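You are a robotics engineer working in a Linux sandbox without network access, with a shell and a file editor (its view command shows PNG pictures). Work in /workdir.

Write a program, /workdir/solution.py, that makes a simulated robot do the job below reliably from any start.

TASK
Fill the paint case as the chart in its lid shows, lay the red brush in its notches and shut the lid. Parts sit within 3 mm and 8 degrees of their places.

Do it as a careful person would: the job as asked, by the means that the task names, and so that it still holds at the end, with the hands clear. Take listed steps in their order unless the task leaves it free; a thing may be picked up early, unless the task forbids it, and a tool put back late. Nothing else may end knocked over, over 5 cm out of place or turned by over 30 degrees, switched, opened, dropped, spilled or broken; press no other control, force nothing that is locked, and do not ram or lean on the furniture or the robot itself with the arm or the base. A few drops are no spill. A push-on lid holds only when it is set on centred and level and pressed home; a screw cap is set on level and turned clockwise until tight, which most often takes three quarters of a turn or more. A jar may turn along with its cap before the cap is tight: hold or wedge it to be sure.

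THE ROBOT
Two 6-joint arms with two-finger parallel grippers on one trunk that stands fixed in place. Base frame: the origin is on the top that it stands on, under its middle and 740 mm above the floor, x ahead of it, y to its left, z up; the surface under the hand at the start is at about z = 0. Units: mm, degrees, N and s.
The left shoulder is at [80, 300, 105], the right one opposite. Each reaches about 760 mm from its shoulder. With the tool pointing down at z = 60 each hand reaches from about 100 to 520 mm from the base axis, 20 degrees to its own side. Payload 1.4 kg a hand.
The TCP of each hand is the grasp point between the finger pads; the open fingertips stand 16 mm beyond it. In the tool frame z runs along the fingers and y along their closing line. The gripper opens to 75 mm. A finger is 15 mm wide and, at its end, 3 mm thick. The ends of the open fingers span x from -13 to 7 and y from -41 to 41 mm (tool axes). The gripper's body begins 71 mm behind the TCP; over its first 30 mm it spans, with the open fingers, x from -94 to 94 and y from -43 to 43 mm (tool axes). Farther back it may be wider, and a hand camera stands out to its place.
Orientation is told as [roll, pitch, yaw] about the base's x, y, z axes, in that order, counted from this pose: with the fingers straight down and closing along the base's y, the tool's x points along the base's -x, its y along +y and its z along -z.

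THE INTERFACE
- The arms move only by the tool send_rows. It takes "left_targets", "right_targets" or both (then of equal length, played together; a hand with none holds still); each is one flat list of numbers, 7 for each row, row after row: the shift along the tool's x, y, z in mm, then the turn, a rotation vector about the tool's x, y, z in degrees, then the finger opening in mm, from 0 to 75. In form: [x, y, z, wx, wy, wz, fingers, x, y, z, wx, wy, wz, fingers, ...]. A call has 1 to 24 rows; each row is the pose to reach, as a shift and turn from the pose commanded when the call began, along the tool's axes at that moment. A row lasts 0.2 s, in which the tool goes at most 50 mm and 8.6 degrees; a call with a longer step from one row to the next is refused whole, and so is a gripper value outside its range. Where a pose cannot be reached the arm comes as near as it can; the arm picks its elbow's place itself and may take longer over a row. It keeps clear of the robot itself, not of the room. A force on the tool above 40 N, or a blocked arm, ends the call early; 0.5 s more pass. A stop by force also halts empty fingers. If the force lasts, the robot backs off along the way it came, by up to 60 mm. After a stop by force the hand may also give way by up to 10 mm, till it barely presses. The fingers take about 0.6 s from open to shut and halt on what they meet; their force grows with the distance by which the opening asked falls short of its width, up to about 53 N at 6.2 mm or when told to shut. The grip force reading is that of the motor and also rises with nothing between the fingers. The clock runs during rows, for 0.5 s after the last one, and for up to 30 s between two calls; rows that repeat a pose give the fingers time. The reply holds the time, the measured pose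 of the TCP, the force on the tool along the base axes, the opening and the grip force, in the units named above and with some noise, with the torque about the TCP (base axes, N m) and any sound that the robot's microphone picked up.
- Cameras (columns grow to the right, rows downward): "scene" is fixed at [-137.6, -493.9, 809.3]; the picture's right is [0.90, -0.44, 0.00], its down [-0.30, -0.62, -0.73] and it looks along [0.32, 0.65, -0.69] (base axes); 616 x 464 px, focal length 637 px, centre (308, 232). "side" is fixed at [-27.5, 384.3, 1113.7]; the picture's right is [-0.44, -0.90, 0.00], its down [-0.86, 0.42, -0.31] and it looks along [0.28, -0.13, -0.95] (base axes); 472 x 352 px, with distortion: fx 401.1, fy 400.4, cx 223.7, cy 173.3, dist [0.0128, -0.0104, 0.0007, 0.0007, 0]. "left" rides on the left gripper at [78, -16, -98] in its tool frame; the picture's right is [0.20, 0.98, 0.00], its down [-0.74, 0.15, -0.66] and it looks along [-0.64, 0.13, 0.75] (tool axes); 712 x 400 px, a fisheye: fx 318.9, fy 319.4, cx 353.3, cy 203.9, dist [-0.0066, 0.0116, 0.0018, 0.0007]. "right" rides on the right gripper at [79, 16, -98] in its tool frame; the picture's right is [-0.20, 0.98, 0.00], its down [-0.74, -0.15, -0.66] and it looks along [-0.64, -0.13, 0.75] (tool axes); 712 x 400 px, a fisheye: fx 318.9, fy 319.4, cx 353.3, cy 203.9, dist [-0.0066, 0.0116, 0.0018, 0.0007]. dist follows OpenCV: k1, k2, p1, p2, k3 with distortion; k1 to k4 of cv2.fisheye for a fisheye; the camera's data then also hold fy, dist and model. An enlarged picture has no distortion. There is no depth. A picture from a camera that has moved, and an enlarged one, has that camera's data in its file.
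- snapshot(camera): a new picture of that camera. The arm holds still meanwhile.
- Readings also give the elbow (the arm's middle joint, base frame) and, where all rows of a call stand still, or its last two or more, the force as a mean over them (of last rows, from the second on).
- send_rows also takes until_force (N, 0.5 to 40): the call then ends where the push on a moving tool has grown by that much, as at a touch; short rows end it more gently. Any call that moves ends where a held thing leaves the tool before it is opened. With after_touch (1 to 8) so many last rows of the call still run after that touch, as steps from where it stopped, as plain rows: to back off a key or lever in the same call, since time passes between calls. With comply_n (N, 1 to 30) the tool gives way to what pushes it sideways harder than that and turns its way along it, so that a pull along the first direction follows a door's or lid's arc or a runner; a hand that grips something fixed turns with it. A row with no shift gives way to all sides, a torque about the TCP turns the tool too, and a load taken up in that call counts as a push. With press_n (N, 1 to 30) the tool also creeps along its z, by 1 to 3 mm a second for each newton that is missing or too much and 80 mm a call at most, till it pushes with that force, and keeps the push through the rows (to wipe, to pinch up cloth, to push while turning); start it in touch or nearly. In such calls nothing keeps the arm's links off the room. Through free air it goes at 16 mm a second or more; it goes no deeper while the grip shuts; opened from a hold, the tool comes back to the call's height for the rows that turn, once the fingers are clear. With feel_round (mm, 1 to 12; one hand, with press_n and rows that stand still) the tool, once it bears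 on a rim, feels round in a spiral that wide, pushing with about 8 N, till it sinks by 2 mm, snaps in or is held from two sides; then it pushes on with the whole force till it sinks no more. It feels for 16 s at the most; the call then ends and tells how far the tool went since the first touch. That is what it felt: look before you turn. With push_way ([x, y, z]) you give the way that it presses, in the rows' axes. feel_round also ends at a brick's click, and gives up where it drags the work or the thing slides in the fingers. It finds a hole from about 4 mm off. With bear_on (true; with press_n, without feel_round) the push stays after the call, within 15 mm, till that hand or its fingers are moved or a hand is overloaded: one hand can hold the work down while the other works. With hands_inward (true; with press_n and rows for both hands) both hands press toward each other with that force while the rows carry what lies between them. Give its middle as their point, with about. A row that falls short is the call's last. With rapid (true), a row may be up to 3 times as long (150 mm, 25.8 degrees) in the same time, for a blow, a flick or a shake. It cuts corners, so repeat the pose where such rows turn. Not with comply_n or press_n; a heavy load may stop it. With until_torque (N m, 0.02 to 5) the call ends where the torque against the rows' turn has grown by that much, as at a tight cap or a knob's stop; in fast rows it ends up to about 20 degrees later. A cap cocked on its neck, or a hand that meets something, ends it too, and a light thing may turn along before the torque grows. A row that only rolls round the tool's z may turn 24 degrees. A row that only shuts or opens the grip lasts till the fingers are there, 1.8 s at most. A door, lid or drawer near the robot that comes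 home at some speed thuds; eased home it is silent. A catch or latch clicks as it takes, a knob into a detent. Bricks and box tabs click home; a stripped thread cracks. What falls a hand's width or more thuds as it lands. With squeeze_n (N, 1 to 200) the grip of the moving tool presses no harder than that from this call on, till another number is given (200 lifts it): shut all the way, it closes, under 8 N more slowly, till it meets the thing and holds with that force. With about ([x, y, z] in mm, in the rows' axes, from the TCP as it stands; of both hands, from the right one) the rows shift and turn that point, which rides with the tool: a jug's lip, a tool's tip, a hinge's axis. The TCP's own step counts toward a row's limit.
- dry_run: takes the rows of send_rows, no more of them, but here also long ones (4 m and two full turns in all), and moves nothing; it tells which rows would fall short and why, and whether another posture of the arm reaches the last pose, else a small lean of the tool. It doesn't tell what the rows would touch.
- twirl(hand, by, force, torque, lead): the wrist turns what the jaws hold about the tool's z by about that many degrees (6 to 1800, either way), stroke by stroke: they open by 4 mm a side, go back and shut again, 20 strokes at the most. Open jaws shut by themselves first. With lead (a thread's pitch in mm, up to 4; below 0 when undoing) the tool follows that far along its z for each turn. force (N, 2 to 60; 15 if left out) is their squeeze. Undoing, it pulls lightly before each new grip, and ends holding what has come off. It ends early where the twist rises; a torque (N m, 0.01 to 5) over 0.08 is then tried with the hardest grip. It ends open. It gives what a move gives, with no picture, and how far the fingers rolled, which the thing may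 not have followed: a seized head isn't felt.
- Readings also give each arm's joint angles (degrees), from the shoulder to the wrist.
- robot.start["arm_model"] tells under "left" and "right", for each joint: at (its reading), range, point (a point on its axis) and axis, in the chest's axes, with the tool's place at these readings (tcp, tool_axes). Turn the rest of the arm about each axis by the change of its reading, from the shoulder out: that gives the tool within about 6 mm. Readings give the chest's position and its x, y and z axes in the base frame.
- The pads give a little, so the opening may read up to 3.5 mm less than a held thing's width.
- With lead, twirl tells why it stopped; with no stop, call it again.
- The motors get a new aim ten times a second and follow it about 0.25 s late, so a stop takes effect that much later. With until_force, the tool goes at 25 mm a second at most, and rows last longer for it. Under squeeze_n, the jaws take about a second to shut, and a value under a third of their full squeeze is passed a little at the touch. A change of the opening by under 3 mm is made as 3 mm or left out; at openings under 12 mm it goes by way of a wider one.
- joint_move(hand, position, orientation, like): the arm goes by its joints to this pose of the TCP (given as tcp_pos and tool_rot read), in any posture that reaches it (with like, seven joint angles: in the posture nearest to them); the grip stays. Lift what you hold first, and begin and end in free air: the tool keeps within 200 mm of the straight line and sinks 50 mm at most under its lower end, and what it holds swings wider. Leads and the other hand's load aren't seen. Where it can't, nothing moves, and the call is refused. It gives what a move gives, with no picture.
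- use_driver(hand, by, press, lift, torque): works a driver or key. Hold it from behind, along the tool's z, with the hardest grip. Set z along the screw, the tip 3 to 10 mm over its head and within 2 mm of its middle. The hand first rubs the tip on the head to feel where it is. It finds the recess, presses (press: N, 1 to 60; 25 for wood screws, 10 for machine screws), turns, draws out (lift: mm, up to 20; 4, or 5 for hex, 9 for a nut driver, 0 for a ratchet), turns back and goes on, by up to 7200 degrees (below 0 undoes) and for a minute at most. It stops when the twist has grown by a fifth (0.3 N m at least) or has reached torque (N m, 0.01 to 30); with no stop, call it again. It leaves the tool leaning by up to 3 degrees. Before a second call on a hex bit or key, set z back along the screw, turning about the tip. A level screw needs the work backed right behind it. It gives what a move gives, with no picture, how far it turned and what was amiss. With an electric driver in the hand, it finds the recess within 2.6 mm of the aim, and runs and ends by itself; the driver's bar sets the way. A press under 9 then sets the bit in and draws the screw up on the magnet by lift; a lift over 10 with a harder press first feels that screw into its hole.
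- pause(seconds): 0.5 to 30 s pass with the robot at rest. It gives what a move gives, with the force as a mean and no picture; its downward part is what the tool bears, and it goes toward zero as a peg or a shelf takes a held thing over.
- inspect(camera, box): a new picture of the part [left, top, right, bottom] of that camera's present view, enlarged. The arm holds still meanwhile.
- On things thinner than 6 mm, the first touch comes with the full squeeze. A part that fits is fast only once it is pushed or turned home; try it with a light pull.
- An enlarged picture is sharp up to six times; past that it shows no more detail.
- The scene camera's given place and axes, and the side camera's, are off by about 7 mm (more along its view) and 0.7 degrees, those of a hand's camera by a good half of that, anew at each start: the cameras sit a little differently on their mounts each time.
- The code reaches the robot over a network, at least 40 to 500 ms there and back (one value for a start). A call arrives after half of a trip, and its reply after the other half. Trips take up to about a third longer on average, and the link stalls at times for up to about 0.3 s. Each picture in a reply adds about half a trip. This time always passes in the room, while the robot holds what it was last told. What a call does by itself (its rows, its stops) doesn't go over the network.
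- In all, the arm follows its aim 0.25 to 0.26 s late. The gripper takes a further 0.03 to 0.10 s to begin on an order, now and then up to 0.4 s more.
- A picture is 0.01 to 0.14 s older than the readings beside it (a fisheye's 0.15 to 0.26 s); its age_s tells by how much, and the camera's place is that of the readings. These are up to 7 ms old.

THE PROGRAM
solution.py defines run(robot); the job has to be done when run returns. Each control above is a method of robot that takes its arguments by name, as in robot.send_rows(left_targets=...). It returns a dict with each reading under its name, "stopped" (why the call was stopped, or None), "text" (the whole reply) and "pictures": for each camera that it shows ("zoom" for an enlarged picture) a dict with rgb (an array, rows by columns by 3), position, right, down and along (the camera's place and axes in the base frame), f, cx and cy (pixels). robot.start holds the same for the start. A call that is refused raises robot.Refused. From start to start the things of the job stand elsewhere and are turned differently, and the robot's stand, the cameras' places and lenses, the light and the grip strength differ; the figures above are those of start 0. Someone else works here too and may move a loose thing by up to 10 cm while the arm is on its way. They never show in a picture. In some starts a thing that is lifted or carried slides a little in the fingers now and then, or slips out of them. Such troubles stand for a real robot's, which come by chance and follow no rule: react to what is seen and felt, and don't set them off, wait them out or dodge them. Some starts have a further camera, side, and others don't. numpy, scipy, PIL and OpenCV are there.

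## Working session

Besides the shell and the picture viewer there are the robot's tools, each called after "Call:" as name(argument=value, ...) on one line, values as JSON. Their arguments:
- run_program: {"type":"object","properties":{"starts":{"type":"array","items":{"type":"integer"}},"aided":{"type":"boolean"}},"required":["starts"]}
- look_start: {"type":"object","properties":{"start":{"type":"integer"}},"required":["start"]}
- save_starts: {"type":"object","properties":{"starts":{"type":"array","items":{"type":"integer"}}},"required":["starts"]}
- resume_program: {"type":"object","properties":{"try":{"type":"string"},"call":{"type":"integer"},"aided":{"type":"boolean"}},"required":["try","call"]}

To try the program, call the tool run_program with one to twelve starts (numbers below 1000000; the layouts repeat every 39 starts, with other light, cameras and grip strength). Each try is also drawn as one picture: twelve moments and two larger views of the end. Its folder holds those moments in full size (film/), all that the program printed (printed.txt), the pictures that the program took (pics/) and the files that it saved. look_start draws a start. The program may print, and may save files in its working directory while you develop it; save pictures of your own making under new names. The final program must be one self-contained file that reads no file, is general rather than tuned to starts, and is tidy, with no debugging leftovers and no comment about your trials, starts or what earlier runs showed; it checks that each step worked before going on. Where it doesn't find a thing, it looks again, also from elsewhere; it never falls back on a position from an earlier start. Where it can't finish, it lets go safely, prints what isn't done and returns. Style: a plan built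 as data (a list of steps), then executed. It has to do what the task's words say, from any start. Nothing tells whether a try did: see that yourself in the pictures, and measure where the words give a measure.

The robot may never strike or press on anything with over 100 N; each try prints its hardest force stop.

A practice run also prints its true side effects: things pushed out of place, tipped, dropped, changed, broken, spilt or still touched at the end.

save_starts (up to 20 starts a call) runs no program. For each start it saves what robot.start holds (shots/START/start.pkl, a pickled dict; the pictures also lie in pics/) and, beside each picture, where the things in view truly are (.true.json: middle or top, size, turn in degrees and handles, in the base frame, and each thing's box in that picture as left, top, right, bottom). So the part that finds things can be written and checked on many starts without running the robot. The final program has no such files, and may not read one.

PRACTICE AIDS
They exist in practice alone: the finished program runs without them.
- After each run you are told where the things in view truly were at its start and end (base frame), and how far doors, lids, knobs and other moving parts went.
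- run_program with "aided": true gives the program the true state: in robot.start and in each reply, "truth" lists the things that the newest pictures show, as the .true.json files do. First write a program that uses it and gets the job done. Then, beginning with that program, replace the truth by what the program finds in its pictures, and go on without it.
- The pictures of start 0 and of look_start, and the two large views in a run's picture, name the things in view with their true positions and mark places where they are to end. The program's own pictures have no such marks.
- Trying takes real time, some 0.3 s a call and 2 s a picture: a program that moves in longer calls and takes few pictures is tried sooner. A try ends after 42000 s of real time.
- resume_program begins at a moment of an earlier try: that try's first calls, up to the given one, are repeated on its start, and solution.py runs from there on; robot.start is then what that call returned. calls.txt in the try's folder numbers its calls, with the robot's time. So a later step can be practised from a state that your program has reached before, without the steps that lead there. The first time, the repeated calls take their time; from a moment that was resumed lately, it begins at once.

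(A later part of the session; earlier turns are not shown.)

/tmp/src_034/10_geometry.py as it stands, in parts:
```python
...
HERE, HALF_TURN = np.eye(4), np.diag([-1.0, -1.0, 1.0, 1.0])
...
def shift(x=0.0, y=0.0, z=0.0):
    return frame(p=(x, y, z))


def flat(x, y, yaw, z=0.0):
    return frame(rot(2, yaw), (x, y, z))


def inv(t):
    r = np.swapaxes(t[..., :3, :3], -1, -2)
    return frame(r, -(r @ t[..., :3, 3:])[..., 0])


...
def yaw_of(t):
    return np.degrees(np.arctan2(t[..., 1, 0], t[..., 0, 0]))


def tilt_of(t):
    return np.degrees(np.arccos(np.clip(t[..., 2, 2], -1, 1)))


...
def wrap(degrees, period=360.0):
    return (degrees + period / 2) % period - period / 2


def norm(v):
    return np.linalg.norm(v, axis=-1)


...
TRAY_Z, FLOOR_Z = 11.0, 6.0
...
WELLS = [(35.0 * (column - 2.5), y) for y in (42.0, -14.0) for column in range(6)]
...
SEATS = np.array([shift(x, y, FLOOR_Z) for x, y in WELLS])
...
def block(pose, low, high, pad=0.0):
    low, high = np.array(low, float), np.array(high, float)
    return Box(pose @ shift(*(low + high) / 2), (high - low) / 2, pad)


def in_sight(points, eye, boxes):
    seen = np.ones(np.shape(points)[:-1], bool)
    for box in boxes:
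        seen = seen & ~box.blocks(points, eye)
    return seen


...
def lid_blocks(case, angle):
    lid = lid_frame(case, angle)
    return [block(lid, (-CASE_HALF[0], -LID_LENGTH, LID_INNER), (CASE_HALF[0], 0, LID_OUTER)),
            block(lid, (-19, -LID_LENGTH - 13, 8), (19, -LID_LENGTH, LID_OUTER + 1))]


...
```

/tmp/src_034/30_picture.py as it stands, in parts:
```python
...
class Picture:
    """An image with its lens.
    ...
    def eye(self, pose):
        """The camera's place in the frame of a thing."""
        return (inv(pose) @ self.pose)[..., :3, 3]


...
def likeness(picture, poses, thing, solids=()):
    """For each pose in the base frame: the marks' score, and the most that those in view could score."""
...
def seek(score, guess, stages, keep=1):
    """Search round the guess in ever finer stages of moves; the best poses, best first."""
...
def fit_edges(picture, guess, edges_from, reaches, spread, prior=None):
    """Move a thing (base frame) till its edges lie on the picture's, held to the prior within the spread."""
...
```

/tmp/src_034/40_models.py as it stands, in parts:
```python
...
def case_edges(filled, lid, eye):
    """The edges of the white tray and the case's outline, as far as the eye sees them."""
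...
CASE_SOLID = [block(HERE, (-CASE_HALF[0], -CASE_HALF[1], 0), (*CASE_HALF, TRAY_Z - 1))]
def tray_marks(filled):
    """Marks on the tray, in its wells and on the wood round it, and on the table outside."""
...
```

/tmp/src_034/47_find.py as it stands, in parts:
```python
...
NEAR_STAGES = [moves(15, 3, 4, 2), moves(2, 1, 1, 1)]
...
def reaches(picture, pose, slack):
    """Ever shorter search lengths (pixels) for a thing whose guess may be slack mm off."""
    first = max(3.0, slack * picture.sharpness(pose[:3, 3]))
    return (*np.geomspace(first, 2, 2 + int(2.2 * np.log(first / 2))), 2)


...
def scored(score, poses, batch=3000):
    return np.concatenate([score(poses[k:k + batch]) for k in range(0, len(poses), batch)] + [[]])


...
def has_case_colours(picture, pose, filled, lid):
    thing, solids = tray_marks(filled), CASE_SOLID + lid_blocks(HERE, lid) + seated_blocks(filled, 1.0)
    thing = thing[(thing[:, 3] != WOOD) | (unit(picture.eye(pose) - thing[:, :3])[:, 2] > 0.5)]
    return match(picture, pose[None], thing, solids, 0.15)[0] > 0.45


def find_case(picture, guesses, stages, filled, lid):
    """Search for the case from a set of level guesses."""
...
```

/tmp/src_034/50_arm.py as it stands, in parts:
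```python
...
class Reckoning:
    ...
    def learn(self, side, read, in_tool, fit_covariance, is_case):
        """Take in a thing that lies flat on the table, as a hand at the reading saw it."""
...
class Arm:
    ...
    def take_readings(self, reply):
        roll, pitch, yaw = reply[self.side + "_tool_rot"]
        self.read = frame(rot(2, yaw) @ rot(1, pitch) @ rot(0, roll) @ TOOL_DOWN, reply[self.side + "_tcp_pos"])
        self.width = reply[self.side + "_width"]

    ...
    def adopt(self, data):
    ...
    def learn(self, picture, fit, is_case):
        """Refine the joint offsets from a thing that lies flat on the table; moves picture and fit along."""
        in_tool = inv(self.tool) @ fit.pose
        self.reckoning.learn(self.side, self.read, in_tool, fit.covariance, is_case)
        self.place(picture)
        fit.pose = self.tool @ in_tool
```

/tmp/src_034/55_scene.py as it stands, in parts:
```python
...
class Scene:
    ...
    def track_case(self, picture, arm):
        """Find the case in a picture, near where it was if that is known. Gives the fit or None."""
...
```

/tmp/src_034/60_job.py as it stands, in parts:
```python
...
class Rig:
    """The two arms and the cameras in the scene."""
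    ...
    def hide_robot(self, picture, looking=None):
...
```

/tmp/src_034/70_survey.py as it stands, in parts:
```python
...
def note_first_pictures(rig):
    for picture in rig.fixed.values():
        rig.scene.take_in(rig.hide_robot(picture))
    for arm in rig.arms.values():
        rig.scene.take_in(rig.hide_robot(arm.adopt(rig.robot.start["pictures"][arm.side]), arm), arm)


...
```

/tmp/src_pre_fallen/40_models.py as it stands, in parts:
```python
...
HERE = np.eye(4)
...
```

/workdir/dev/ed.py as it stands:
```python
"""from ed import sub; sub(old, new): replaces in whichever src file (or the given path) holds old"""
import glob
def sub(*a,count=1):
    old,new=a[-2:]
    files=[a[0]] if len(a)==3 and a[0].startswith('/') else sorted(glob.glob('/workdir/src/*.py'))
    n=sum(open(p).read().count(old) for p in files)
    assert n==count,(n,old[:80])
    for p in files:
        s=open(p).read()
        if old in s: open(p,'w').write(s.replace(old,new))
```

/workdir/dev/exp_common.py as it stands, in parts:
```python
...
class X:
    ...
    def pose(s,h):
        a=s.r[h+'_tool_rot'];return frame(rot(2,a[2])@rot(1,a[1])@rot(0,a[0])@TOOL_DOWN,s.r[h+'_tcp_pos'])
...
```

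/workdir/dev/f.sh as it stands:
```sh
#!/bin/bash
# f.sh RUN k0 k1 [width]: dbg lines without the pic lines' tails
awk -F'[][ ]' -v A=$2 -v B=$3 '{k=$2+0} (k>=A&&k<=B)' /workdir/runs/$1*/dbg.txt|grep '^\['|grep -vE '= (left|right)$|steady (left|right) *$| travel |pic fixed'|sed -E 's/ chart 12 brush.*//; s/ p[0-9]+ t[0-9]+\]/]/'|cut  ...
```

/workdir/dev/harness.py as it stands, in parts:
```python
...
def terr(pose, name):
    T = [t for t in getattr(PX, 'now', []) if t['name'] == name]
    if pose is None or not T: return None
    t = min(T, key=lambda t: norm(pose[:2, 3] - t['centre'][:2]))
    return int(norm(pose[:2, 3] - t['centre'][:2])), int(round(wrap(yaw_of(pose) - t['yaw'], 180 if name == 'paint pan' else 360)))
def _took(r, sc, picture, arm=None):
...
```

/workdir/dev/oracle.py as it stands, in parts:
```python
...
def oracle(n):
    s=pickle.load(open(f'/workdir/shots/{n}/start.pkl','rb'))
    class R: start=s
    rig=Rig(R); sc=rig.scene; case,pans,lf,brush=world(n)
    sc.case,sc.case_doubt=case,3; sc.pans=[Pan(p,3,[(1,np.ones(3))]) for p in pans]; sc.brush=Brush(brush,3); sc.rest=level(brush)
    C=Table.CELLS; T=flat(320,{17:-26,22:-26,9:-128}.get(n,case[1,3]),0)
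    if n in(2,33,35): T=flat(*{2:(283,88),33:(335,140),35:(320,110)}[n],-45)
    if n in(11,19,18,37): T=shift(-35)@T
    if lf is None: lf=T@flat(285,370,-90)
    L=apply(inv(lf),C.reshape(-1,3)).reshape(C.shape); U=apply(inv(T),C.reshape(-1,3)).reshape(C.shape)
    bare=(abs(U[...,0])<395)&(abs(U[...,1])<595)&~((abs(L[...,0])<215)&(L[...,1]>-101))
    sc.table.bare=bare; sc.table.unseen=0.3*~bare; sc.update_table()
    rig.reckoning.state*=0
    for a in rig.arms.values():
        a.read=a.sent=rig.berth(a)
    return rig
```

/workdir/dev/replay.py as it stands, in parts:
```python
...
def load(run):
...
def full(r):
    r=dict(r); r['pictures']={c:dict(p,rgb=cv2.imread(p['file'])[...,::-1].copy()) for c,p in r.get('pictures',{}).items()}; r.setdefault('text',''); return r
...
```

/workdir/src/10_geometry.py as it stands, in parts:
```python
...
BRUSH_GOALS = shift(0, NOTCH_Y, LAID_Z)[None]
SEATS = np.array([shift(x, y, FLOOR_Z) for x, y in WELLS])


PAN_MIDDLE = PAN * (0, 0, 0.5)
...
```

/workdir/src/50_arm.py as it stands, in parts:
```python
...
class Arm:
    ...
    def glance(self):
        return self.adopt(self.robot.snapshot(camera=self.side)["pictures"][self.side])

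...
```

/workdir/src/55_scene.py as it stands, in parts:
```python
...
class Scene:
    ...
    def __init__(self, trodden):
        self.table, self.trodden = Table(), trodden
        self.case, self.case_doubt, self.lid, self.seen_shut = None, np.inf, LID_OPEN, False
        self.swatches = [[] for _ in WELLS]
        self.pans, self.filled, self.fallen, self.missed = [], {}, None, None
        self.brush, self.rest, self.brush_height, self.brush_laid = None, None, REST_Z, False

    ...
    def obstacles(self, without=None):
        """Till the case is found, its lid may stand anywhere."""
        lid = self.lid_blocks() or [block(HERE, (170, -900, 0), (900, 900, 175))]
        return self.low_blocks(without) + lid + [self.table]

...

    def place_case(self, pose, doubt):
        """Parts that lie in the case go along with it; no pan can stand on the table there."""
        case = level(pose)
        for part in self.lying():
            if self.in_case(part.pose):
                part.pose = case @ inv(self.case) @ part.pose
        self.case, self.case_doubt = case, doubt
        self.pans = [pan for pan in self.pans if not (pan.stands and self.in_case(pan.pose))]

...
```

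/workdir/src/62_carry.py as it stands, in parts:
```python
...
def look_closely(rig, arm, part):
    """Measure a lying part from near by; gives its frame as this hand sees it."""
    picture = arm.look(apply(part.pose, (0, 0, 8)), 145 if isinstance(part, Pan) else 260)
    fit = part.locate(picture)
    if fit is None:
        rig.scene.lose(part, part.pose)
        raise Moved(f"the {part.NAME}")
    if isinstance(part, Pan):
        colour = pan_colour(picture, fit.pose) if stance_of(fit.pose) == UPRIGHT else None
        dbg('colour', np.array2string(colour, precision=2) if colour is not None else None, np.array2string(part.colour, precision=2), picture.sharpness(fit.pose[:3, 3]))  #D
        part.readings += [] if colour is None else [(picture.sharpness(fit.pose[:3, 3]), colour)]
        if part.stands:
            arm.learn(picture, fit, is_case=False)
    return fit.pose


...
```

```bash
cd /workdir; cat src/40_models.py; sed -n 120,285p src/30_picture.py; diff /tmp/src_032/47_find.py src/47_find.py | head -60
```

```text
# ---------------------------------------------------------------------------
# How the things look
# ---------------------------------------------------------------------------

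FOUR_WAYS = np.array([(1.0, 0, 0), (-1, 0, 0), (0, 1, 0), (0, -1, 0)])
PAN_MARKS = np.vstack([
    marks(grid((0,), (-9, 0, 9), (15.2,)), NOT_GREEN), marks(loop(10, 16, 15.1, 7), NOT_GREEN, 1.0, 1.5),
    marks([loop(12.1, 18.1, z, 10) for z in (3, 10)], WHITE, 0.7, 0.4),
    marks([loop(16, 22, z, 12) for z in (0, 15)], GREEN, 0.4, 0.4)])
PAN_SOLID = [pan_block(HERE)]
BLOB_CORE = marks(grid((-6, 0, 6), (-6, 0, 6), (15,)), NOT_GREEN)
BLOB_RING = marks(apply(frame(rot(2, np.arange(0, 360, 30))), [(34, 0, 7)]), GREEN, 1.0, 0.0)
BRUSH_MARKS = np.vstack([
    marks(line((-73, 0, 0), (FERRULE[0] - 3, 0, 0), 5), RED),
    marks(grid((-65, -55, 15, 25), (-3.2, 3.2), (0,)), RED, 0.3, 0.0),
    marks(grid(np.linspace(-70, 60, 10), (-11, 11), (0,)), NOT_RED, 0.2, 1.0),
    marks(grid((-92, -84, 37, 44, 51), (0,), (0,)), NOT_RED, 0.4, 1.0),
    marks(grid((38, 46, 54, 68), (0,), (0,)), NOT_GREEN, 0.7, 0.7),
    marks(grid((35, 47, 55), (0,), (0,)), WHITE, 0.7, 0.0), marks(grid((-100, -92, -84), (0,), (0,)), NOT_WHITE, 0.3, 0.5),
    marks(grid((-90, -70, 70, 90), (-22, 22), (0,)), GREEN, 0.3, 0.0)])


def paint_edges(eye, step):
    x, y = PAINT_HALF
    return outline((-x, -y, PAINT_Z[0]), (x, y, PAINT_Z[1]), 0.0, eye, step, WHITE_BEGINS)


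def pan_edges(eye, painted=True):
    """The outline of a pan and of its paint; if no paint shows, the near edges of its top or bottom instead."""
    half = np.r_[PAN[:2] / 2, 0]
    rows = [outline(-half, half + (0, 0, PAINT_Z[0]), PAN_ROUND, eye, 1.5, ANY_EDGE)]
    if eye[2] > PAN[2] and painted:
        return np.vstack(rows + [paint_edges(eye, 1.5)])
    for outward in FOUR_WAYS:
        if (eye - outward * half) @ outward > 0 and not 0 <= eye[2] <= PAN[2]:
            middle = outward * half + (0, 0, PAN_ROUND if eye[2] < 0 else PAINT_Z[0] - PAN_ROUND)
            along = np.cross(outward, (0, 0, 1)) * (half - 1)
            rows.append(edge_points(middle - along, middle + along, outward, 1.5, ANY_EDGE))
    return np.vstack(rows)


def turned_outline(xs, radii, eye, kind):
    """Edges along the silhouette of a body that is round about its x."""
    toward, slopes = unit(eye * (0, 1, 1)), np.gradient(radii, xs)
    cosines = (radii + slopes * (eye[0] - xs)) / (eye @ toward)
    xs, radii, slopes, cosines = (values[np.abs(cosines) < 1, None] for values in (xs, radii, slopes, cosines))
    rows = []
    for side in (1, -1):
        radial = cosines * toward + side * np.sqrt(1 - cosines ** 2) * np.cross((1, 0, 0), toward)
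        points, outward = xs * (1, 0, 0) + radii * radial, unit(radial - slopes * (1, 0, 0))
        rows.append(np.hstack([points, unit(np.cross(outward, eye - points)), outward, np.full_like(xs, kind)]))
    return np.vstack(rows)


def brush_edges(eye):
    """The outlines of the red handle with its round end and of the bristles, and the ferrule's two rims."""
    cap = np.radians(np.arange(-88, 0, 5))
    shaft = np.arange(BRUSH_END - BRUSH_HALF, FERRULE[0], 6)
    rows = [turned_outline(np.r_[shaft[0] + BRUSH_END * np.sin(cap), shaft],
                           (BRUSH_RADIUS - 0.3) * np.r_[np.cos(cap), np.ones(len(shaft))], eye, RED_ENDS),
            turned_outline(np.linspace(68, 76, 8), np.linspace(4.0, 1.2, 8), eye, ANY_EDGE)]
    for x, kind in zip(FERRULE, (RED_ENDS, WHITE_ENDS)):
        radial = rot(0, np.linspace(-45, 45, 12)) @ unit(eye * (0, 1, 1))
        rows.append(np.hstack([(x, 0, 0) + BRUSH_RADIUS * radial, np.cross((1, 0, 0), radial),
                               np.tile((1, 0, 0, kind), (len(radial), 1))]))
    return np.vstack(rows)


def seated_blocks(filled, pad):
    return [pan_block(SEATS[k], pad) for k in filled]


def well_edges(x, y):
    """The upper edges of a well's four walls."""
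    half = np.r_[WELL_HALF, 0]
    rows = []
    for inward in FOUR_WAYS:
        middle, along = (x, y, TRAY_Z) - inward * half, np.cross(inward, (0, 0, 1)) * half
        rows.append(edge_points(middle - along, middle + along, inward, 4, WHITE_ENDS))
    return np.vstack(rows)


WELL_EDGES = [well_edges(*well) for well in WELLS]


def case_edges(filled, lid, eye):
    """The edges of the white tray and the case's outline, as far as the eye sees them."""
    rows = []
    for k in set(range(len(WELLS))) - set(filled):
        top, foot = WELL_EDGES[k].copy(), WELL_EDGES[k].copy()
        top[:, 2] -= 0.15 * (((eye - top[:, :3]) * top[:, 6:9]).sum(1) > 0)
        foot[:, 2] = FLOOR_Z
        mouth = foot[:, :3] + (eye - foot[:, :3]) * (TRAY_Z - FLOOR_Z) / (eye[2] - FLOOR_Z)
        rows += [top, foot[(np.abs(mouth[:, :2] - WELLS[k]) < np.subtract(WELL_HALF, 0.8)).all(1)]]
    side, front, back = TRAY
    rows += [edge_points((s * side, front, TRAY_Z), (s * side, back, TRAY_Z), (s, 0, 0), 4, WHITE_ENDS) for s in (-1, 1)]
    rows.append(edge_points((-side, back, TRAY_Z), (side, back, TRAY_Z), (0, 1, 0), 4, WHITE_ENDS))
    heights = (TRAY_Z, FLOOR_Z) if front - eye[1] > 0.15 * eye[2] else (TRAY_Z,)
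    rows += [edge_points((-side, front, z), (side, front, z), (0, -1, 0), 4 * len(heights), WHITE_ENDS) for z in heights]
    rim = outline((-CASE_HALF[0], -CASE_HALF[1], TRAY_Z - 11), (*CASE_HALF, TRAY_Z + 0.5), 1.0, eye, 8, WOOD_ENDS)
    edges = np.vstack(rows + [rim[rim[:, 1] < CASE_HALF[1] - 5]])
    covers = seated_blocks(filled, 1.5) + [Box(b.pose, b.half, 1.5) for b in notch_blocks(HERE)]
    rows = [edges[in_sight(edges[:, :3], eye, covers)]]
    for seat in SEATS[list(filled), :3, 3]:
        rows.append(paint_edges(eye - seat, 7) + np.r_[seat, np.zeros(7)])
    edges = np.vstack(rows)
    return edges[in_sight(edges[:, :3], eye, lid_blocks(HERE, lid))]


def finger_edges(opening):
    """The outline of the open fingers' ends as the hand's camera sees it."""
    rows = []
    for s in (1, -1):
        inner = s * opening / 2
        rows += [edge_points((6.8, inner + s * 2.0, 15), (6.8, inner + s * 7.4, -12), (1, s, 0), 1.5, DARK_ENDS),
                 edge_points((-5.3, inner, 15), (-26.5, inner, -11.5), (-1, -s, 0), 2, DARK_ENDS),
                 edge_points((4, inner, 15.5), (-5, inner, 15.2), (0, -s, 0), 1, DARK_ENDS),
                 edge_points((6.8, inner + s * 1.1, 14.7), (6.8, inner + s * 2.1, 14.7), (1, 0, 1), 0.2, DARK_ENDS)]
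    return np.vstack(rows)


CASE_SOLID = [block(HERE, (-CASE_HALF[0], -CASE_HALF[1], 0), (*CASE_HALF, TRAY_Z - 1))]


def tray_marks(filled):
    """Marks on the tray, in its wells and on the wood round it, and on the table outside."""
    side, front, back = TRAY
    bars = [(35.0 * k + 1.5 * np.sign(k) * (abs(k) == 3), y, TRAY_Z) for k in range(-3, 4) for y in (-24, -4, 32, 52)]
    bands = grid(np.linspace(-105, 105, 13), (-36.5, 14, 67), (TRAY_Z,))
    wells = [(x + dx, y + dy, TRAY_Z - 1) for k, (x, y) in enumerate(WELLS) if k not in filled
             for dx, dy in grid((-6, 6), (-11, 11))]
    paints = [np.r_[WELLS[k], FLOOR_Z + PAN[2] + 1.1] + at for k in filled for at in grid((-8, 8), (-14, 14), (0,))]
    channel = grid((-100, -75, -55, -20, 0, 20, 55, 75, 100), (-52, -66), (TRAY_Z - 1,))
    outside = loop(CASE_HALF[0] + 16, CASE_HALF[1] + 16, 0, 25)
    return np.vstack([marks(bars, WHITE), marks(bands, WHITE), marks(wells, WOOD), marks(paints, NOT_WHITE, 0.7, 0.3),
                      marks(channel, WOOD),
                      marks(loop(side + 3.5, back + 3.5, TRAY_Z, 25), WOOD),
                      marks(outside[outside[:, 1] < CASE_HALF[1]], GREEN, 0.4, 0.8)])


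def shut_edges(eye):
    return outline((-CASE_HALF[0], -CASE_HALF[1], 0), (*CASE_HALF, HINGE[2] + LID_OUTER), 1.0, eye, 4, WOOD_ENDS)


SHUT_MARKS = np.vstack([marks(grid(np.linspace(-116, 116, 14), np.linspace(-74, 74, 9), (HINGE[2] + LID_OUTER + 1,)), WOOD),
                        marks(loop(CASE_HALF[0] + 7, CASE_HALF[1] + 7, HINGE[2] + LID_OUTER, 10), GREEN, 1.0, 0.3)])

    def hide_balls(self, centres, radii):
        """Mark what balls cover as hidden; their centres are given in the base frame."""
        local = apply(inv(self.pose), centres)
        for at, point, radius in zip(self.project(local), local, radii):
            if np.abs(at).max() < 3000 and point[2] > radius:
                size = self.focal[0] * (radius / (norm(point) if self.model == "fisheye" else point[2]) + self.skew)
                cv2.circle(self.hidden, (int(at[0]), int(at[1])), int(size), 1, -1)

    def sharpness(self, points):
        """Pixels to a millimetre at these points."""
        return self.focal[0] / norm(points - self.pose[:3, 3])

    def doubt(self, points):
        """How far off (mm) a point on the table may be placed by this picture."""
        way = self.pose[:3, 3] - points
        return 3 + self.slack + self.skew * norm(way) ** 2 / np.maximum(way[..., 2], 1)

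    def eye(self, pose):
        """The camera's place in the frame of a thing."""
        return (inv(pose) @ self.pose)[..., :3, 3]


# ---------------------------------------------------------------------------
# Rough search: a thing is a set of marks, rows of point, kind, gain if it matches and loss if not
# ---------------------------------------------------------------------------

def marks(points, kind, gain=1.0, loss=1.0):
    points = np.asarray(points, float).reshape(-1, 3)
    return np.hstack([points, np.tile((kind, gain, loss), (len(points), 1))])


def likeness(picture, poses, thing, solids=()):
    """For each pose in the base frame: the marks' score, and the most that those in view could score."""
    pixels = picture.project(apply(inv(picture.pose) @ poses, thing[:, :3]))
    shown = picture.shows(pixels, 0) & in_sight(thing[:, :3], picture.eye(poses)[..., None, :], solids)
    at = np.where(shown[..., None], pixels + 0.5, 0).astype(int)
    match = picture.kinds[thing[:, 3].astype(int), at[..., 1], at[..., 0]]
    return (shown * (match * (thing[:, 4] + thing[:, 5]) - thing[:, 5])).sum(-1), shown @ thing[:, 4]


def match(picture, poses, thing, solids=(), least=0.5):
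    """The share of the best possible score; marks out of view count as misses if less than `least` are in view."""
    score, most = likeness(picture, poses, thing, solids)
    return score / np.maximum(most, least * thing[:, 4].sum())


def moves(reach, step, turn, turn_step):
    """Level shifts and turns that fill a disc and a fan."""
    def both_ways(limit, stride):
        return stride * np.arange(-int(limit / stride), int(limit / stride) + 1)
    x, y, yaw = grid(both_ways(reach, step), both_ways(reach, step), both_ways(turn, turn_step)).T
    return frame(rot(2, yaw), np.column_stack([x, y, 0 * x]))[np.hypot(x, y) <= 1.2 * reach]


def seek(score, guess, stages, keep=1):
    """Search round the guess in ever finer stages of moves; the best poses, best first."""
    poses = guess.reshape(-1, 4, 4)
    for stage in stages:
        poses = (poses[:, None] @ stage).reshape(-1, 4, 4)
        values = np.concatenate([score(poses[k:k + 2000]) for k in range(0, len(poses), 2000)])
        stride = np.diff(np.unique(np.round(stage[:, 0, 3], 3)), append=np.inf)[0]
        best = []
        while len(best) < keep and values.max() > -np.inf:
            best.append(poses[values.argmax()])
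            alike = np.abs(wrap(yaw_of(poses) - yaw_of(best[-1]))) < 25
            values[alike & (norm(poses[:, :2, 3] - best[-1][:2, 3]) < 2.5 * stride)] = -np.inf
        poses = np.array(best)
    return poses


# ---------------------------------------------------------------------------
# Fine fit: a thing is a set of edges, rows of point, direction, outward direction and kind
# ---------------------------------------------------------------------------

ANY_EDGE, WHITE_ENDS, WHITE_BEGINS, WOOD_ENDS, DARK_ENDS, RED_ENDS = range(6)
EDGE_COLOURS = np.array([(0, 0, 0), (0.4, 0, -1.0), (0.25, 0.4, 0.35), (-0.8, 0.8, 0), (0.3, 0.4, 0.3),
                         (-0.45, 0.85, 0)], np.float32)


def edge_points(a, b, outward, step, kind):
    """Rows along a straight edge, short of its ends."""
    a, b = np.asarray(a, float), np.asarray(b, float)
    count = max(2, int(round(norm(b - a) / step)))
    points = a + np.outer((np.arange(count) + 1.0) / (count + 1), b - a)
    return np.hstack([points, np.tile(np.r_[unit(b - a), outward, kind], (count, 1))])


def outline(low, high, radius, eye, step, kind):
    """Edges along the silhouette of a box with rounded edges."""
    centre, half = np.add(high, low) / 2, np.subtract(high, low) / 2 - radius
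    rows = [np.zeros((0, 10))]
    for axis in range(3):
        along, first, second = np.roll(np.eye(3), -axis, 0)
        for u, v in itertools.product((first, -first), (second, -second)):
            middle = centre + (u + v) * half
            if ((eye - middle) @ u > radius) != ((eye - middle) @ v > radius) and half[axis] > step:
                outward = unit(np.cross(along, eye - middle))
                outward *= np.sign(outward @ (u + v))
                middle = middle + radius * outward
                rows.append(edge_points(middle - along * half, middle + along * half, outward, step, kind))
    return np.vstack(rows)


def find_edges(picture, pose, edges, reach):
    """Search across the edges of a thing (pose: thing to camera). Gives pixels, normals and weights."""
    at = picture.project(apply(pose, edges[:, :3]))
    along = unit(picture.project(apply(pose, edges[:, :3] + 0.3 * edges[:, 3:6])) - at)
    outward = picture.project(apply(pose, edges[:, :3] + 0.3 * edges[:, 6:9])) - at
    normal = along[:, ::-1] * (-1, 1)
    normal *= np.sign((normal * outward).sum(1))[:, None]
    offsets = np.arange(-np.ceil(reach) - 3, np.ceil(reach) + 3.1, 0.5)
    across = at[:, None] + offsets[:, None] * normal[:, None]
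    values = sum(picture.sample(across + k * along[:, None]) for k in (-1.5, 0, 1.5)) / 3
    slope = ndimage.gaussian_filter1d(values, 2.0, axis=1, order=1)
    kind = edges[:, 9].astype(int)
    strength = (slope * EDGE_COLOURS[kind][:, None]).sum(2)
    size = norm(slope) / 2
    strength = np.where((kind == ANY_EDGE)[:, None] | (kind == WHITE_BEGINS)[:, None] & (strength > 0), size, strength)
    inner = strength[:, 1:-1]
    peak = (inner >= strength[:, :-2]) & (inner > strength[:, 2:]) & (np.abs(offsets[1:-1]) <= reach + 0.5)
    score = np.where(peak, inner * np.exp(-0.5 * (offsets[1:-1] / reach) ** 2), 0)
    k, rows = score.argmax(1) + 1, np.arange(len(edges))
    left, middle, right = strength[rows, k - 1], strength[rows, k], strength[rows, k + 1]
    nudge = np.clip(0.5 * (left - right) / np.minimum(left - 2 * middle + right, -1e-6), -1, 1)
    found = at + (offsets[k] + 0.5 * nudge)[:, None] * normal
    weight = ramp(middle / (values.max((1, 2)) + 20), 0.005, 0.015) * (score.max(1) > 0)
    return found, normal, np.where(picture.shows(at, 4), weight * picture.shows(found, 4), np.nan)


@dataclass
class Fit:
    pose: np.ndarray
    found: float = 0.0
    shown: int = 0
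    covariance: np.ndarray = None

    @property
    def share(self):
        return self.found / max(self.shown, 1)


def fit_edges(picture, guess, edges_from, reaches, spread, prior=None):
    """Move a thing (base frame) till its edges lie on the picture's, held to the prior within the spread."""
    pose = inv(picture.pose) @ guess
    prior = pose if prior is None else inv(picture.pose) @ prior
    stiffness = np.diag(1 / np.square(spread))
    probes = from_vector(np.eye(6) * 0.01)
    for reach in reaches:
        edges = edges_from(inv(pose)[:3, 3])
        found, normal, weight = find_edges(picture, pose, edges, reach)
        shown = ~np.isnan(weight)
        points, found, normal, weight = edges[shown, :3], found[shown], normal[shown], weight[shown]
        scale = max(0.7, reach / 2.5)

        def misses(p):
            return ((picture.project(apply(p, points)) - found) * normal).sum(-1)

        for _ in range(3):
            miss = misses(pose)
            slopes = (misses(pose @ probes) - miss).T / 0.01
            w = weight / (1 + (miss / scale) ** 2) ** 2 / scale ** 2
            information = slopes.T @ (slopes * w[:, None]) + stiffness
            pull = slopes.T @ (w * miss) + stiffness @ to_vector(inv(prior) @ pose)
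            pose = pose @ from_vector(-np.linalg.solve(information, pull))
    return Fit(picture.pose @ pose, weight @ (np.abs(misses(pose)) < 1.2), len(points), np.linalg.inv(information))
38,42c38,48
< def fit_case(picture, guess, filled, lid, slack=3.0):
<     """The case's fit near a guess, or None if the picture does not bear it out."""
<     fit = fit_edges(picture, guess, lambda eye: case_edges(filled, lid, eye), reaches(picture, guess, slack), [9] * 6)
<     if fit.share < 0.62 or fit.found < 70 or tilt_of(fit.pose) > 9 or abs(fit.pose[2, 3]) > 30:
<         return None
---
> def best_fit(fits):
>     return max(filter(None, fits), key=lambda fit: fit.found * fit.share, default=None)
> 
> 
> def fit_case(picture, guess, filled, lid):
>     """The case's fit near a guess, or None if the picture's edges do not bear it out."""
>     fit = fit_edges(picture, guess, lambda eye: case_edges(filled, lid, eye), reaches(picture, guess, 5.0), [9] * 6)
>     return fit if fit.share > 0.61 and fit.found >= 70 and tilt_of(fit.pose) < 9 and abs(fit.pose[2, 3]) < 30 else None
> 
> 
> def has_case_colours(picture, pose, filled, lid):
44,45c50,51
<     thing = thing[(thing[:, 3] != WOOD) | (unit(picture.eye(fit.pose) - thing[:, :3])[:, 2] > 0.5)]
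<     return fit if match(picture, fit.pose[None], thing, solids, 0.15)[0] > 0.45 else None
---
>     thing = thing[(thing[:, 3] != WOOD) | (unit(picture.eye(pose) - thing[:, :3])[:, 2] > 0.5)]
>     return match(picture, pose[None], thing, solids, 0.15)[0] > 0.45
59,60c65,66
<     fits = [fit_case(picture, pose, filled, lid, 5.0) for pose in starts]
<     return max(filter(None, fits), key=lambda fit: fit.found * fit.share, default=None)
---
>     fits = [fit_case(picture, pose, filled, lid) for pose in starts]
>     return best_fit(fit for fit in fits if fit and has_case_colours(picture, fit.pose, filled, lid))
86,87c92,93
<         fit = fit_pan(picture, pose, 4.0) if in_view and score(pose[None])[0] > 0.52 else None
<         if fit and score(fit.pose[None])[0] > 0.55:
---
>         fit = fit_pan(picture, pose, 4.0) if in_view and score(pose[None])[0] > 0.48 else None
>         if fit and score(fit.pose[None])[0] + max(fit.share - 0.75, 0) > 0.55:
```

```bash
cd /workdir; for f in runs/0[23]*/dbg.txt; do n=$(grep -cE "case \('[0-9.]+', \([0-9]+, -?1[678][0-9]\)" $f); [ $n -gt 0 ] && echo $f $n; done; diff /tmp/src_032/40_models.py src/40_models.py; diff /tmp/src_032/30_picture.py src/30_picture.py; cat > dev/t50.py <<'E'
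import sys
from replay import *
import lib
from lib import *
for run,k,cam in (('34_103',0,'scene'),('34_121',3,'scene'),('34_123',4,'zoom')):
    L=load(run); r=full(L[k][2]); pic=Picture(r['pictures'][cam]); T=[t for t in L[0][2]['truth'] if t['name']=='paint case'][0]
    true=flat(*T['centre'][:2],T['yaw'])@shift(0,-2)
    print(run)
    for name,g in (('true',true),('flip',true@flat(0,28,180))):
        thing, solids = tray_marks({}), CASE_SOLID + lid_blocks(HERE, 112)[:1]
        sc=lambda p: likeness(pic,p,thing,solids)[0]
        for p in seek(sc,g[None],NEAR_STAGES,1):
            f=fit_edges(pic,p,lambda eye: case_edges({},112,eye),reaches(pic,p,5.0),[9]*6)
            print('  ',name,'like %.0f of %.0f'%(sc(p[None])[0],likeness(pic,p[None],thing,solids)[1][0]),'coarse %.0f'%likeness(pic,p[None],thing[::5])[0][0],'share %.2f found %.0f'%(f.share,f.found),'tilt %.1f z %.0f'%(tilt_of(f.pose),f.pose[2,3]),has_case_colours(pic,f.pose,{},112))
E
cd dev; OMP_NUM_THREADS=1 python t50.py
```

```text
runs/034_start103/dbg.txt 3
runs/034_start121/dbg.txt 20
runs/034_start123/dbg.txt 22
34_103
   true like 150 of 155 coarse 30 share 1.00 found 655 tilt 0.6 z -5 True
   flip like 129 of 177 coarse 26 share 0.82 found 624 tilt 2.3 z -13 True
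34_121
   true like 152 of 177 coarse 31 share 1.00 found 730 tilt 1.0 z 5 True
   flip like 126 of 177 coarse 25 share 0.81 found 591 tilt 1.5 z -4 True
34_123
   true like 55 of 55 coarse 12 share 0.99 found 202 tilt 0.5 z -3 True
   flip like 59 of 69 coarse 12 share 0.78 found 174 tilt 0.5 z -3 True
```

```bash
cd /workdir/dev; cat > t51.py <<'E'
import sys
from replay import *
import lib
from lib import *
old=lib.fit_case
def fc(p,g,*a):
    f=old(p,g,*a); print('   start',g[:2,3].round(),round(yaw_of(g)),'->',f and ('%.2f %d'%(f.share,f.found)))
    return f
lib.fit_case=fc
for run in ('34_103','34_121'):
    L=load(run)
    class R: start=full(L[0][2])
    T=[t for t in L[0][2]['truth'] if t['name']=='paint case'][0]; print(run,T['centre'],T['yaw'])
    rig=Rig(R); note_first_pictures(rig)
E
OMP_NUM_THREADS=1 python t51.py
```

```text
34_103 [395.0, 144.0, 9.0] 178.0
   start [409. 107.] -2 -> 0.81 621
   start [372. 115.] -2 -> None
   start [371. 112.] -4 -> None
   start [407. 105.] -2 -> 0.81 621
   start [410. 136.] -4 -> 0.64 163
   start [422. 136.] -2 -> 0.64 163
   start [410. 126.] -7 -> 0.64 163
   start [408. 138.] -3 -> 0.64 164
   start [418. 121.] -4 -> 0.64 162
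   start [412. 139.] -6 -> 0.64 164
   start [410. 138.] -6 -> 0.64 164
   start [412. 129.] -7 -> 0.64 163
   start [410. 127.] -7 -> 0.64 163
   start [408. 137.] -7 -> None
   start [412. 137.] -5 -> 0.62 164
   start [409. 135.] -7 -> None
   start [417. 137.] -5 -> None
   start [418. 121.] -4 -> None
   start [381. 143.] -3 -> 0.76 166
   start [380. 147.] -3 -> 0.76 171
   start [378. 145.] -4 -> 0.76 167
   start [383. 145.] -5 -> 0.75 160
   start [407. 108.] 0 -> None
   start [409. 110.] -1 -> None
   start [416. 119.] -1 -> None
   start [419. 121.] 1 -> None
   start [418. 121.] -4 -> None
   start [463. 143.] 30 -> None
   start [454. 152.] 31 -> None
   start [465. 141.] 28 -> None
   start [461. 141.] 30 -> None
34_121 [368.0, -38.0, 9.0] -93.0
   start [391. -49.] 86 -> 0.62 181
   start [392. -46.] 87 -> 0.62 181
   start [389. -47.] 86 -> 0.62 181
   start [391. -44.] 87 -> 0.62 179
   start [386. -45.] 86 -> 0.65 295
   start [389. -47.] 88 -> 0.66 289
   start [387. -49.] 87 -> 0.65 279
   start [386. -39.] 86 -> None
   start [401. -35.] 87 -> None
   start [383. -46.] 89 -> 0.65 295
   start [386. -45.] 86 -> 0.65 295
   start [384. -43.] 89 -> 0.65 295
   start [389. -46.] 89 -> 0.62 266
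```

```bash
cd /workdir/dev; cat > t52.py <<'E'
import sys
from replay import *
import lib
from lib import *
old=lib.find_case
def fc(p,G,stages,filled,lid):
    if len(G)>300:
        thing=tray_marks({}); thing = thing[in_sight(thing[:, :3], p.eye(G[len(G) // 2]), [])]
        s=scored(lambda poses: likeness(p, poses, thing[::5])[0], G); o=np.argsort(-s); top=G[o[:300]]
        near=(norm(G[:,:2,3]-true[:2,3])<22)&(abs(wrap(yaw_of(G)-yaw_of(true)))<7)
        print('  n',len(G),'near',near.sum(),'best near',s[near].max() if near.any() else None,'top',s[o[[0,50,299]]],'ranks',np.flatnonzero(near[o])[:5], 'marks',len(thing[::5]))
    return old(p,G,stages,filled,lid)
lib.find_case=fc
for run in ('34_103','34_121','34_117','34_126'):
    L=load(run)
    class R: start=full(L[0][2])
    T=[t for t in L[0][2]['truth'] if t['name']=='paint case'][0]; print(run,T['centre'],T['yaw']); true=flat(*T['centre'][:2],T['yaw'])
    rig=Rig(R); note_first_pictures(rig)
E
OMP_NUM_THREADS=1 python t52.py
```

```text
34_103 [395.0, 144.0, 9.0] 178.0
  n 2820 near 0 best near None top [14.25  1.43 -3.36] ranks [] marks 39
  n 14937 near 0 best near None top [6.84 4.12 2.  ] ranks [] marks 39
  n 14937 near 0 best near None top [12.62  5.52  2.19] ranks [] marks 39
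  n 14937 near 0 best near None top [6.2  4.74 3.  ] ranks [] marks 39
34_121 [368.0, -38.0, 9.0] -93.0
  n 24660 near 8 best near 3.0 top [10.46  6.58  3.6 ] ranks [ 453  642 1116 4759 5749] marks 39
  n 14937 near 0 best near None top [13.2  6.8  3.6] ranks [] marks 39
34_117 [355.0, 184.0, 9.0] -176.0
  n 3240 near 8 best near 16.799999999999997 top [16.8   4.62  0.67] ranks [ 0  1  5  6 11] marks 39
  n 14937 near 87 best near 20.4 top [20.4   8.53  5.04] ranks [0 1 2 3 5] marks 39
34_126 [362.0, -108.0, 9.0] -91.0
  n 50880 near 0 best near None top [ 3.58 -1.2  -3.04] ranks [] marks 39
  n 24120 near 0 best near None top [8.  5.2 3.4] ranks [] marks 39
  n 44520 near 36 best near 9.4 top [17.73  7.12  3.27] ranks [ 20  67 169 209 218] marks 39
```

```bash
cd /workdir/dev; PYTHONPATH=. python - <<'E'
from ed import sub
sub('''SEATS = np.array([shift(x, y, FLOOR_Z) for x, y in WELLS])
''','''SEATS = np.array([shift(x, y, FLOOR_Z) for x, y in WELLS])
CASE_TWIN = SEATS[0] @ HALF_TURN @ inv(SEATS[-1])
''')
sub('''        self.swatches = [[] for _ in WELLS]
        self.pans,''','''        self.swatches, self.way_round_known = [[] for _ in WELLS], 0.0
        self.pans,''')
sub('''        """Till the case is found, its lid may stand anywhere."""
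        lid = self.lid_blocks() or [block(HERE, (170, -900, 0), (900, 900, 175))]
''','''        """Till it is known where and which way round the case is, its lid may stand anywhere."""
        lid = self.lid_blocks() if self.way_round_known > 0.1 else [block(HERE, (170, -900, 0), (900, 900, 175))]
''')
sub('''        if fit is None:
            return None
        if arm:
            arm.learn(picture, fit, is_case=True)
''','''        if fit is None:
            return None
        if self.way_round_known < 0.5:
            fit = self.right_way_round(picture, fit)
        if arm:
            arm.learn(picture, fit, is_case=True)
''')
sub('''    def place_case(self, pose, doubt):
''','''    def right_way_round(self, picture, fit):
        """The wells look alike from both sides. Of a fit and its turned twin, give the one that all pictures favour."""
        twin = find_case(picture, (fit.pose @ CASE_TWIN)[None], NEAR_STAGES, self.filled, self.lid)
        own, rival = fit.merit, max(twin.merit if twin else 0, 0.6 * fit.merit)
        self.way_round_known += (own - rival) / max(own + rival, 500)
        if self.way_round_known >= 0:
            return fit
        self.swatches, self.way_round_known, self.case_doubt = [[] for _ in WELLS], -self.way_round_known, np.inf
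        return twin

    def place_case(self, pose, doubt):
''')
sub('''        return self.found / max(self.shown, 1)
''','''        return self.found / max(self.shown, 1)

    @property
    def merit(self):
        return self.found * self.share
''')
sub('key=lambda fit: fit.found * fit.share, default=None)','key=lambda fit: fit.merit, default=None)')
E
sed -i 's/sc.case,sc.case_doubt=case,3;/sc.case,sc.case_doubt=case,3; sc.way_round_known=1;/' oracle.py
cat > t53.py <<'E'
"""first pictures (+ raised scan snapshots) of all runs: is the case right way round?"""
import sys,glob
from replay import *
import lib
from lib import *
dirs=sorted(glob.glob('/workdir/runs/03[1-4]_*'))[int(sys.argv[1])::2]
for d in dirs:
    run=d.split('/')[-1].replace('start',''); L=load(run)
    if L[0][2]['clock']>1 or 'truth' not in L[0][2]: continue
    class R: start=full(L[0][2])
    T=[t for t in L[0][2]['truth'] if t['name']=='paint case'][0]; true=flat(*T['centre'][:2],T['yaw'])
    rig=Rig(R); sc=rig.scene; out=[]
    def note(): out.append('-' if sc.case is None else '%s%.2f'%('FLIP' if abs(wrap(yaw_of(sc.case)-yaw_of(true)))>20 else '',sc.way_round_known))
    for p in rig.fixed.values(): sc.track_case(rig.hide_robot(p),None); note()
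    for a in rig.arms.values(): sc.track_case(rig.hide_robot(a.adopt(R.start['pictures'][a.side]),a),a); note()
    for a in rig.arms.values(): a.take_readings(L[2][2])
    for k in range(3,7):
        if L[k][0] in('snapshot','inspect') and L[k][1]['camera'] in rig.fixed:
            sc.track_case(rig.hide_robot(Picture(list(full(L[k][2])['pictures'].values())[0],rig.fixed[L[k][1]['camera']].gain)),None); note()
    print(run,*out,flush=True)
E
cat /tmp/a.txt /tmp/b.txt | grep -cE '^[0-9]+ OK'; cat /tmp/a.txt /tmp/b.txt | grep -vE '^[0-9]+ OK' | cut -c1-200 | head; (OMP_NUM_THREADS=1 timeout 570 python t53.py 0 > /tmp/c0.txt 2>&1 &); OMP_NUM_THREADS=1 timeout 570 python t53.py 1 > /tmp/c1.txt 2>&1; sleep 15; cat /tmp/c0.txt /tmp/c1.txt
```

```text
40
right pan [ 199 -289] 24 36.0 -1.5 -> [334 -89   6]
  pick left pan [336 123] 22 36.0 -0.9 -> [299 -89   6]
  pick right pan [ 271 -428] 25 36.0 -0.3 -> [264 -88   6]
  pick left pan [454  25] 21 36.0 -1.5 -> [229 -88   6]
  pick left pan [345 292] 22 36.0 -1.5 -> [194 -87   6]
  pick left pan [328 186] 22 36.0 -0.9 -> [370 -34   6]
  pick right pan [ 275 -319] 18 24.0 -2.9 -> [335 -33   6]
  pick right pan [552 -68] 16 36.0 -2.1 -> [300 -33   6]
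  pick left pan [180 326] 22 36.0 -0.9 -> [265 -32   6]
  pick left pan [222 153] 22 36.0 -2.1 -> [230 -32   6]
031_41 0.17 0.38 0.38 0.38 0.56 0.56 0.56 0.56
031_81 - - - - - - - -
032_41 0.17 0.38 0.38 0.38 0.56 0.56 0.56 0.56
032_56 - - 0.25 0.47 0.47 0.47 0.47 0.47
032_62 - - - - - - - -
033_115 0.23 0.23 0.48 0.67 0.67 0.67 0.67 0.67
033_60 - 0.16 0.16 0.41 0.54 0.54 0.54 0.54
033_64 0.25 0.39 0.39 0.39 0.64 0.64 0.64 0.64
033_83 0.20 0.23 0.45 0.45 0.66 0.66 0.66 0.66
033_95 - - 0.25 0.49 0.49 0.49 0.49 0.49
034_103 0.13 0.22 0.22 0.22 0.34 0.59 0.59 0.59
034_118 - - 0.16 0.16 0.16 0.16 0.16 0.16
034_120 - - 0.14 0.14 0.14 0.14 0.14 0.14
034_123 - - - - - 0.12 0.12 0.37
034_126 - - - 0.17 0.42 0.57 0.57 0.57
034_134 0.14 0.25 0.50 0.50 0.50 0.50 0.50 0.50
031_53 0.17 0.25 0.25 0.40 0.64 0.64 0.64 0.64
032_102 - - 0.24 0.24 0.32 0.42 0.42 0.53
032_53 0.17 0.25 0.25 0.40 0.64 0.64 0.64 0.64
032_57 - 0.25 0.37 0.37 0.37 0.37 0.37 0.37
033_113 - - - - - 0.25 0.36 0.36
033_46 - - 0.25 0.25 0.25 0.25 0.25 0.25
033_61 - - 0.25 0.25 0.36 0.45 0.64 0.64
033_65 - 0.21 0.21 0.42 0.42 0.42 0.42 0.42
033_92 - 0.25 0.25 0.39 0.47 0.59 0.59 0.59
034_100 - - 0.25 0.25 0.25 0.25 0.25 0.25
034_117 0.19 0.36 0.50 0.50 0.50 0.50 0.50 0.50
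034_119 - - - - - 0.25 0.43 0.55
034_121 - - 0.06 0.26 0.43 0.61 0.61 0.61
034_125 - - - 0.15 0.15 0.15 0.15 0.15
034_127 0.20 0.31 0.56 0.56 0.56 0.56 0.56 0.56
```

```bash
cd /workdir; grep -n "seat_pan [a-z]* 8" -A22 runs/034_start119/dbg.txt | sed -E 's/^[0-9]+[-:]//; s/ p[0-9]+ t[0-9]+\]/]/' | grep -vE 'pic |travel' | cut -c1-130; grep -E "lodged 8" runs/034_start119/dbg.txt | cut -c1-100; grep -h "paint gap" runs/034*/dbg.txt | awk '{print $NF}' | sort -n | tail -12 | tr '\n' ' '
```

```text
[331]  seat_pan right 8
[336]   gaps [ 3.5 -1.4] h 27.3 pan [-2.9 -1.8 26.9 -0.9 -0.4 -0.4] held [-1.8 -0.1 23.6] 
[338]   gaps [0.5 2.7] h 4.8 pan [ 0.2  2.2  7.2  4.1  5.5 -0.3] held [-1.6  0.1 23.2] 
[340]   gaps [4.5 3. ] h 5.2 pan [-3.7  2.4  8.1  4.8  6.5 -0.4] held [-1.6  0.1 23.2] 
[344]   gaps [3.6 1.1] h -1.9 pan [-2.6  0.7  1.4  5.3  7.7 -1.1] held [-1.6  0.1 23.2] sunk
[346]   gaps [ 2.7 -0. ] h -2.3 pan [-1.6 -0.4  1.2  5.6  8.5 -1.1] held [-1.6  0.1 23.2] sunk
[348]   gaps [1.2 0.1] h -3.1 pan [-0.1 -0.4  0.5  5.7  8.8 -1.1] held [-1.6  0.1 23.2] sunk
[350]   gaps [ 1.1 -0. ] h -2.1 pan [ 0.1 -0.5  1.6  5.9  9.2 -1.2] held [-1.6  0.1 23.2] sunk
[352]   gaps [ 0.5 -0.3] h -4.9 pan [ 0.  -0.8 -4.7  0.1  0.6  0. ] held [-1.6  0.1 23.2] sunk
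[352]   let_go right 31.0 
[354]   confirm_seat right pan(230 132 6 y-126 t0) 8
[355]    lodged 6 [-0.3 -0.1 -1.  -0.4 -0.3  0.4]
[355]    lodged 7 [-0.2 -0.4 -0.9 -0.7  0.7  0.6]
[355]    lodged 8 [-0.2  0.1 -0.3 -1.2  1.8 -0.3]
[355] attempt fill well 4 of the front row
[355]  look_where_it_fell 
[355]  pick pan(224 -272 0 y102 t0) Move(23.4 right w36 (3 -0 24 y-0 t10) ->(212 103 6 y-126 t0))
[359]   colour [0.54 0.53 0.53] [0.52 0.51 0.51] 3.903766381698378
[355 p138 t750]    lodged 8 [-0.2  0.1 -0.3 -1.2  1.8 -0.3]
```

```bash
cd /workdir/dev; cat > hi.py <<'E'
"""hi.py RUN: when do pans inside the case stand higher/other than seated (truth)"""
import sys
from replay import *
L=load(sys.argv[1]); last={}
for k,(n,kw,r) in enumerate(L):
    T=r.get('truth') or []
    c=[t for t in T if t['name']=='paint case']
    if c: C=c[0]
    if not r.get('pictures') or k==0: continue
    a=np.radians(C['yaw'])
    for t in T:
        if t['name']=='paint pan':
            d=np.subtract(t['centre'],C['centre']); x,y=d[0]*np.cos(a)+d[1]*np.sin(a),-d[0]*np.sin(a)+d[1]*np.cos(a)+2
            if abs(x)<110 and -35<y<62 and t['centre'][2]<18:
                w=int(round(x/35+2.5))+6*(y<14); z=round(t['centre'][2])
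                if last.get(w)==14 and z!=14 or last.get(w,14)!=14 and z==14 and last.get((w,'was')): print(k,'well',w,'z',last.get(w),'->',z,round(x,1),round(y,1),{a:b for a,b in t.items() if a in('tilt','yaw','size')})
                if z==14: last[w,'was']=1
                last[w]=z
E
python hi.py 34_119; cd ..; dev/f.sh 034_start119 356 503 120 | grep -vE 'pic |colour|close |look_where|gaps|down' | head -60
```

```text
355 well 8 z 14 -> 17 -17.7 -14.5 {'size': [24.0, 36.0, 15.0], 'yaw': -126.0, 'tilt': 17}
[363]  seat_pan right 9
[371]     load 0.75/122 slipped 0.76/122 [-0.1 -0.1 -0.7 -0.  -0.1  0.1]
[373]     load 0.72/122 slipped 0.73/121 [ 0.  -0.1 -0.4  0.   0.2  0. ]
[379]   let_go right 48.0 
[381]   confirm_seat right pan(212 103 7 y-125 t1) 9
[382]    lodged 3 [-0.4  0.5 -0.9 -0.2 -0.8  0.3]
[382]    lodged 4 [-0.2  0.2 -0.7 -0.6 -0.8  0.1]
[382]    lodged 9 [-0.5  0.3 -0.1 -0.1  1.1  0.4]
[382] attempt fill well 5 of the front row
[382]  pick pan(527 346 0 y174 t0) Move(16.0 left w24 (-0 -1 23 y-90 t0) ->(191 74 6 y-126 t0))
[391]  seat_pan left 10
[404]   let_go left 31.0 
[406]   confirm_seat left pan(187 78 6 y-126 t2) 10
[407]    lodged 10 [-0.3 -0.5 -0.7 -1.5  0.5  0.2]
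[407] attempt fill well 6 of the front row
[407]  look_round [] 2 
[407]  move_aside pan(353 430 0 y83 t0) -inf = Move(55.7 left w36 (3 -2 22 y-3 t22) ->(203 373 0 y-127 t0))
[407]  put_aside pan(353 430 0 y83 t0) Move(55.7 left w36 (3 -2 22 y-3 t22) ->(203 373 0 y-127 t0))
[407]   pick pan(353 430 0 y83 t0) Move(55.7 left w36 (3 -2 22 y-3 t22) ->(203 373 0 y-127 t0))
[418]      load 0.73/86 slipped 0.88/83 [  1.1   0.3  -2.7  -1.1 -11.4  -1.8]
[420]    let_go left 52.0 
[423]  pick pan(202 373 0 y53 t0) Move(25.5 left w36 (-1 0 23 y180 t0) ->(168 50 6 y-126 t0))
[431]  seat_pan left 11
[437]     load 0.70/80 slipped 0.87/82 [-2.   0.3  2.1 -0.1  1.9 -0.4]
[439]     load 0.75/82 slipped 0.89/83 [ 1.7 -0.3 -2.9  0.2  1.2 -0. ]
[447]   let_go left 48.0 
[449]   confirm_seat left pan(169 51 6 y-126 t1) 11
[450]    lodged 3 [-0.1 -0.1  0.1 -0.5 -0.   0.3]
[450]    lodged 4 [ 0.1  0.5 -1.2 -0.1  0.8 -0. ]
[450]    lodged 5 [ 0.6  0.6 -1.5 -0.6  2.1  0.4]
[450]    lodged 9 [ 0.2  0.1 -0.3 -0.2 -0.4  0.4]
[450]    lodged 10 [ 0.1 -0.1 -1.   0.6  1.4  0.4]
[450]    lodged 11 [ 0.4  0.1 -1.1  0.4  1.2  0.4]
[450] attempt lay the brush in its notches
[450]  pick brush(189 -161 18 y-131 t0) Move(19.5 left w9 (-3 -3 11 y177 t20) ->(187 147 15 y-126 t0))
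[460]  lay_in_notches left
[465]   brush off [-0.1  1.  29.   0.4 -0.2 -0.3] held [-0.2  0.3 10.6]
[467]     load 0.78/54 slipped 0.84/55 [ 0.8  0.5 -1.   0.  -1.4 -0.5]
[467]   brush off [-0.2 -0.  16.2  0.7  0.4 -0.2] held [-0.1  0.3 10.5]
[469]     load 0.74/54 slipped 0.86/55 [ 1.2  0.5 -1.5  0.  -2.3 -0.8]
[469]   brush off [ 0.   0.5  7.   0.4 -2.2 -0.3] held [-1.   0.5 12.2]
[471]   brush off [ 1.4 -0.8  7.3  0.1 -0.4 -0.2] held [-1.   0.6 12.2]
[473]   brush off [-0.4  0.4  8.1  0.5  0.1  0.1] held [-1.   0.7 12.1]
[474]   let_go left 16.0 
[476]   confirm_brush left
[477]    laid [ -1.7 -57.2  13.8   0.1  -1.2   0.5] [ -2.2 -57.4  14.9   0.   -0.    0.5]
[477]    !! Setback the brush does not lie right in its notches
[479] attempt lay the brush in its notches
[479]  view 165 0.9
[481]  confirm_brush left
[482]   laid [ -1.8 -56.3  12.3   0.1  -2.4   0.4] [ -2.2 -57.1  15.2  -0.    0.    1.1]
[482] attempt shut the lid
[482]   take_lid Fork(left -104,-163 f-1 [-37.   0.]>[55.  0.] end -4 r42)
[489]    turn_lid Fork(left -104,-163 f-1 [-37.   0.]>[55.  0.] end -4 r42) 95.0 
[492]    lid width 22.8
[492]    turn_lid Fork(left -104,-163 f-1 [-37.   0.]>[55.  0.] end -4 r42) -4.0 
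[499]  view
[501] attempt draw the hands back
```

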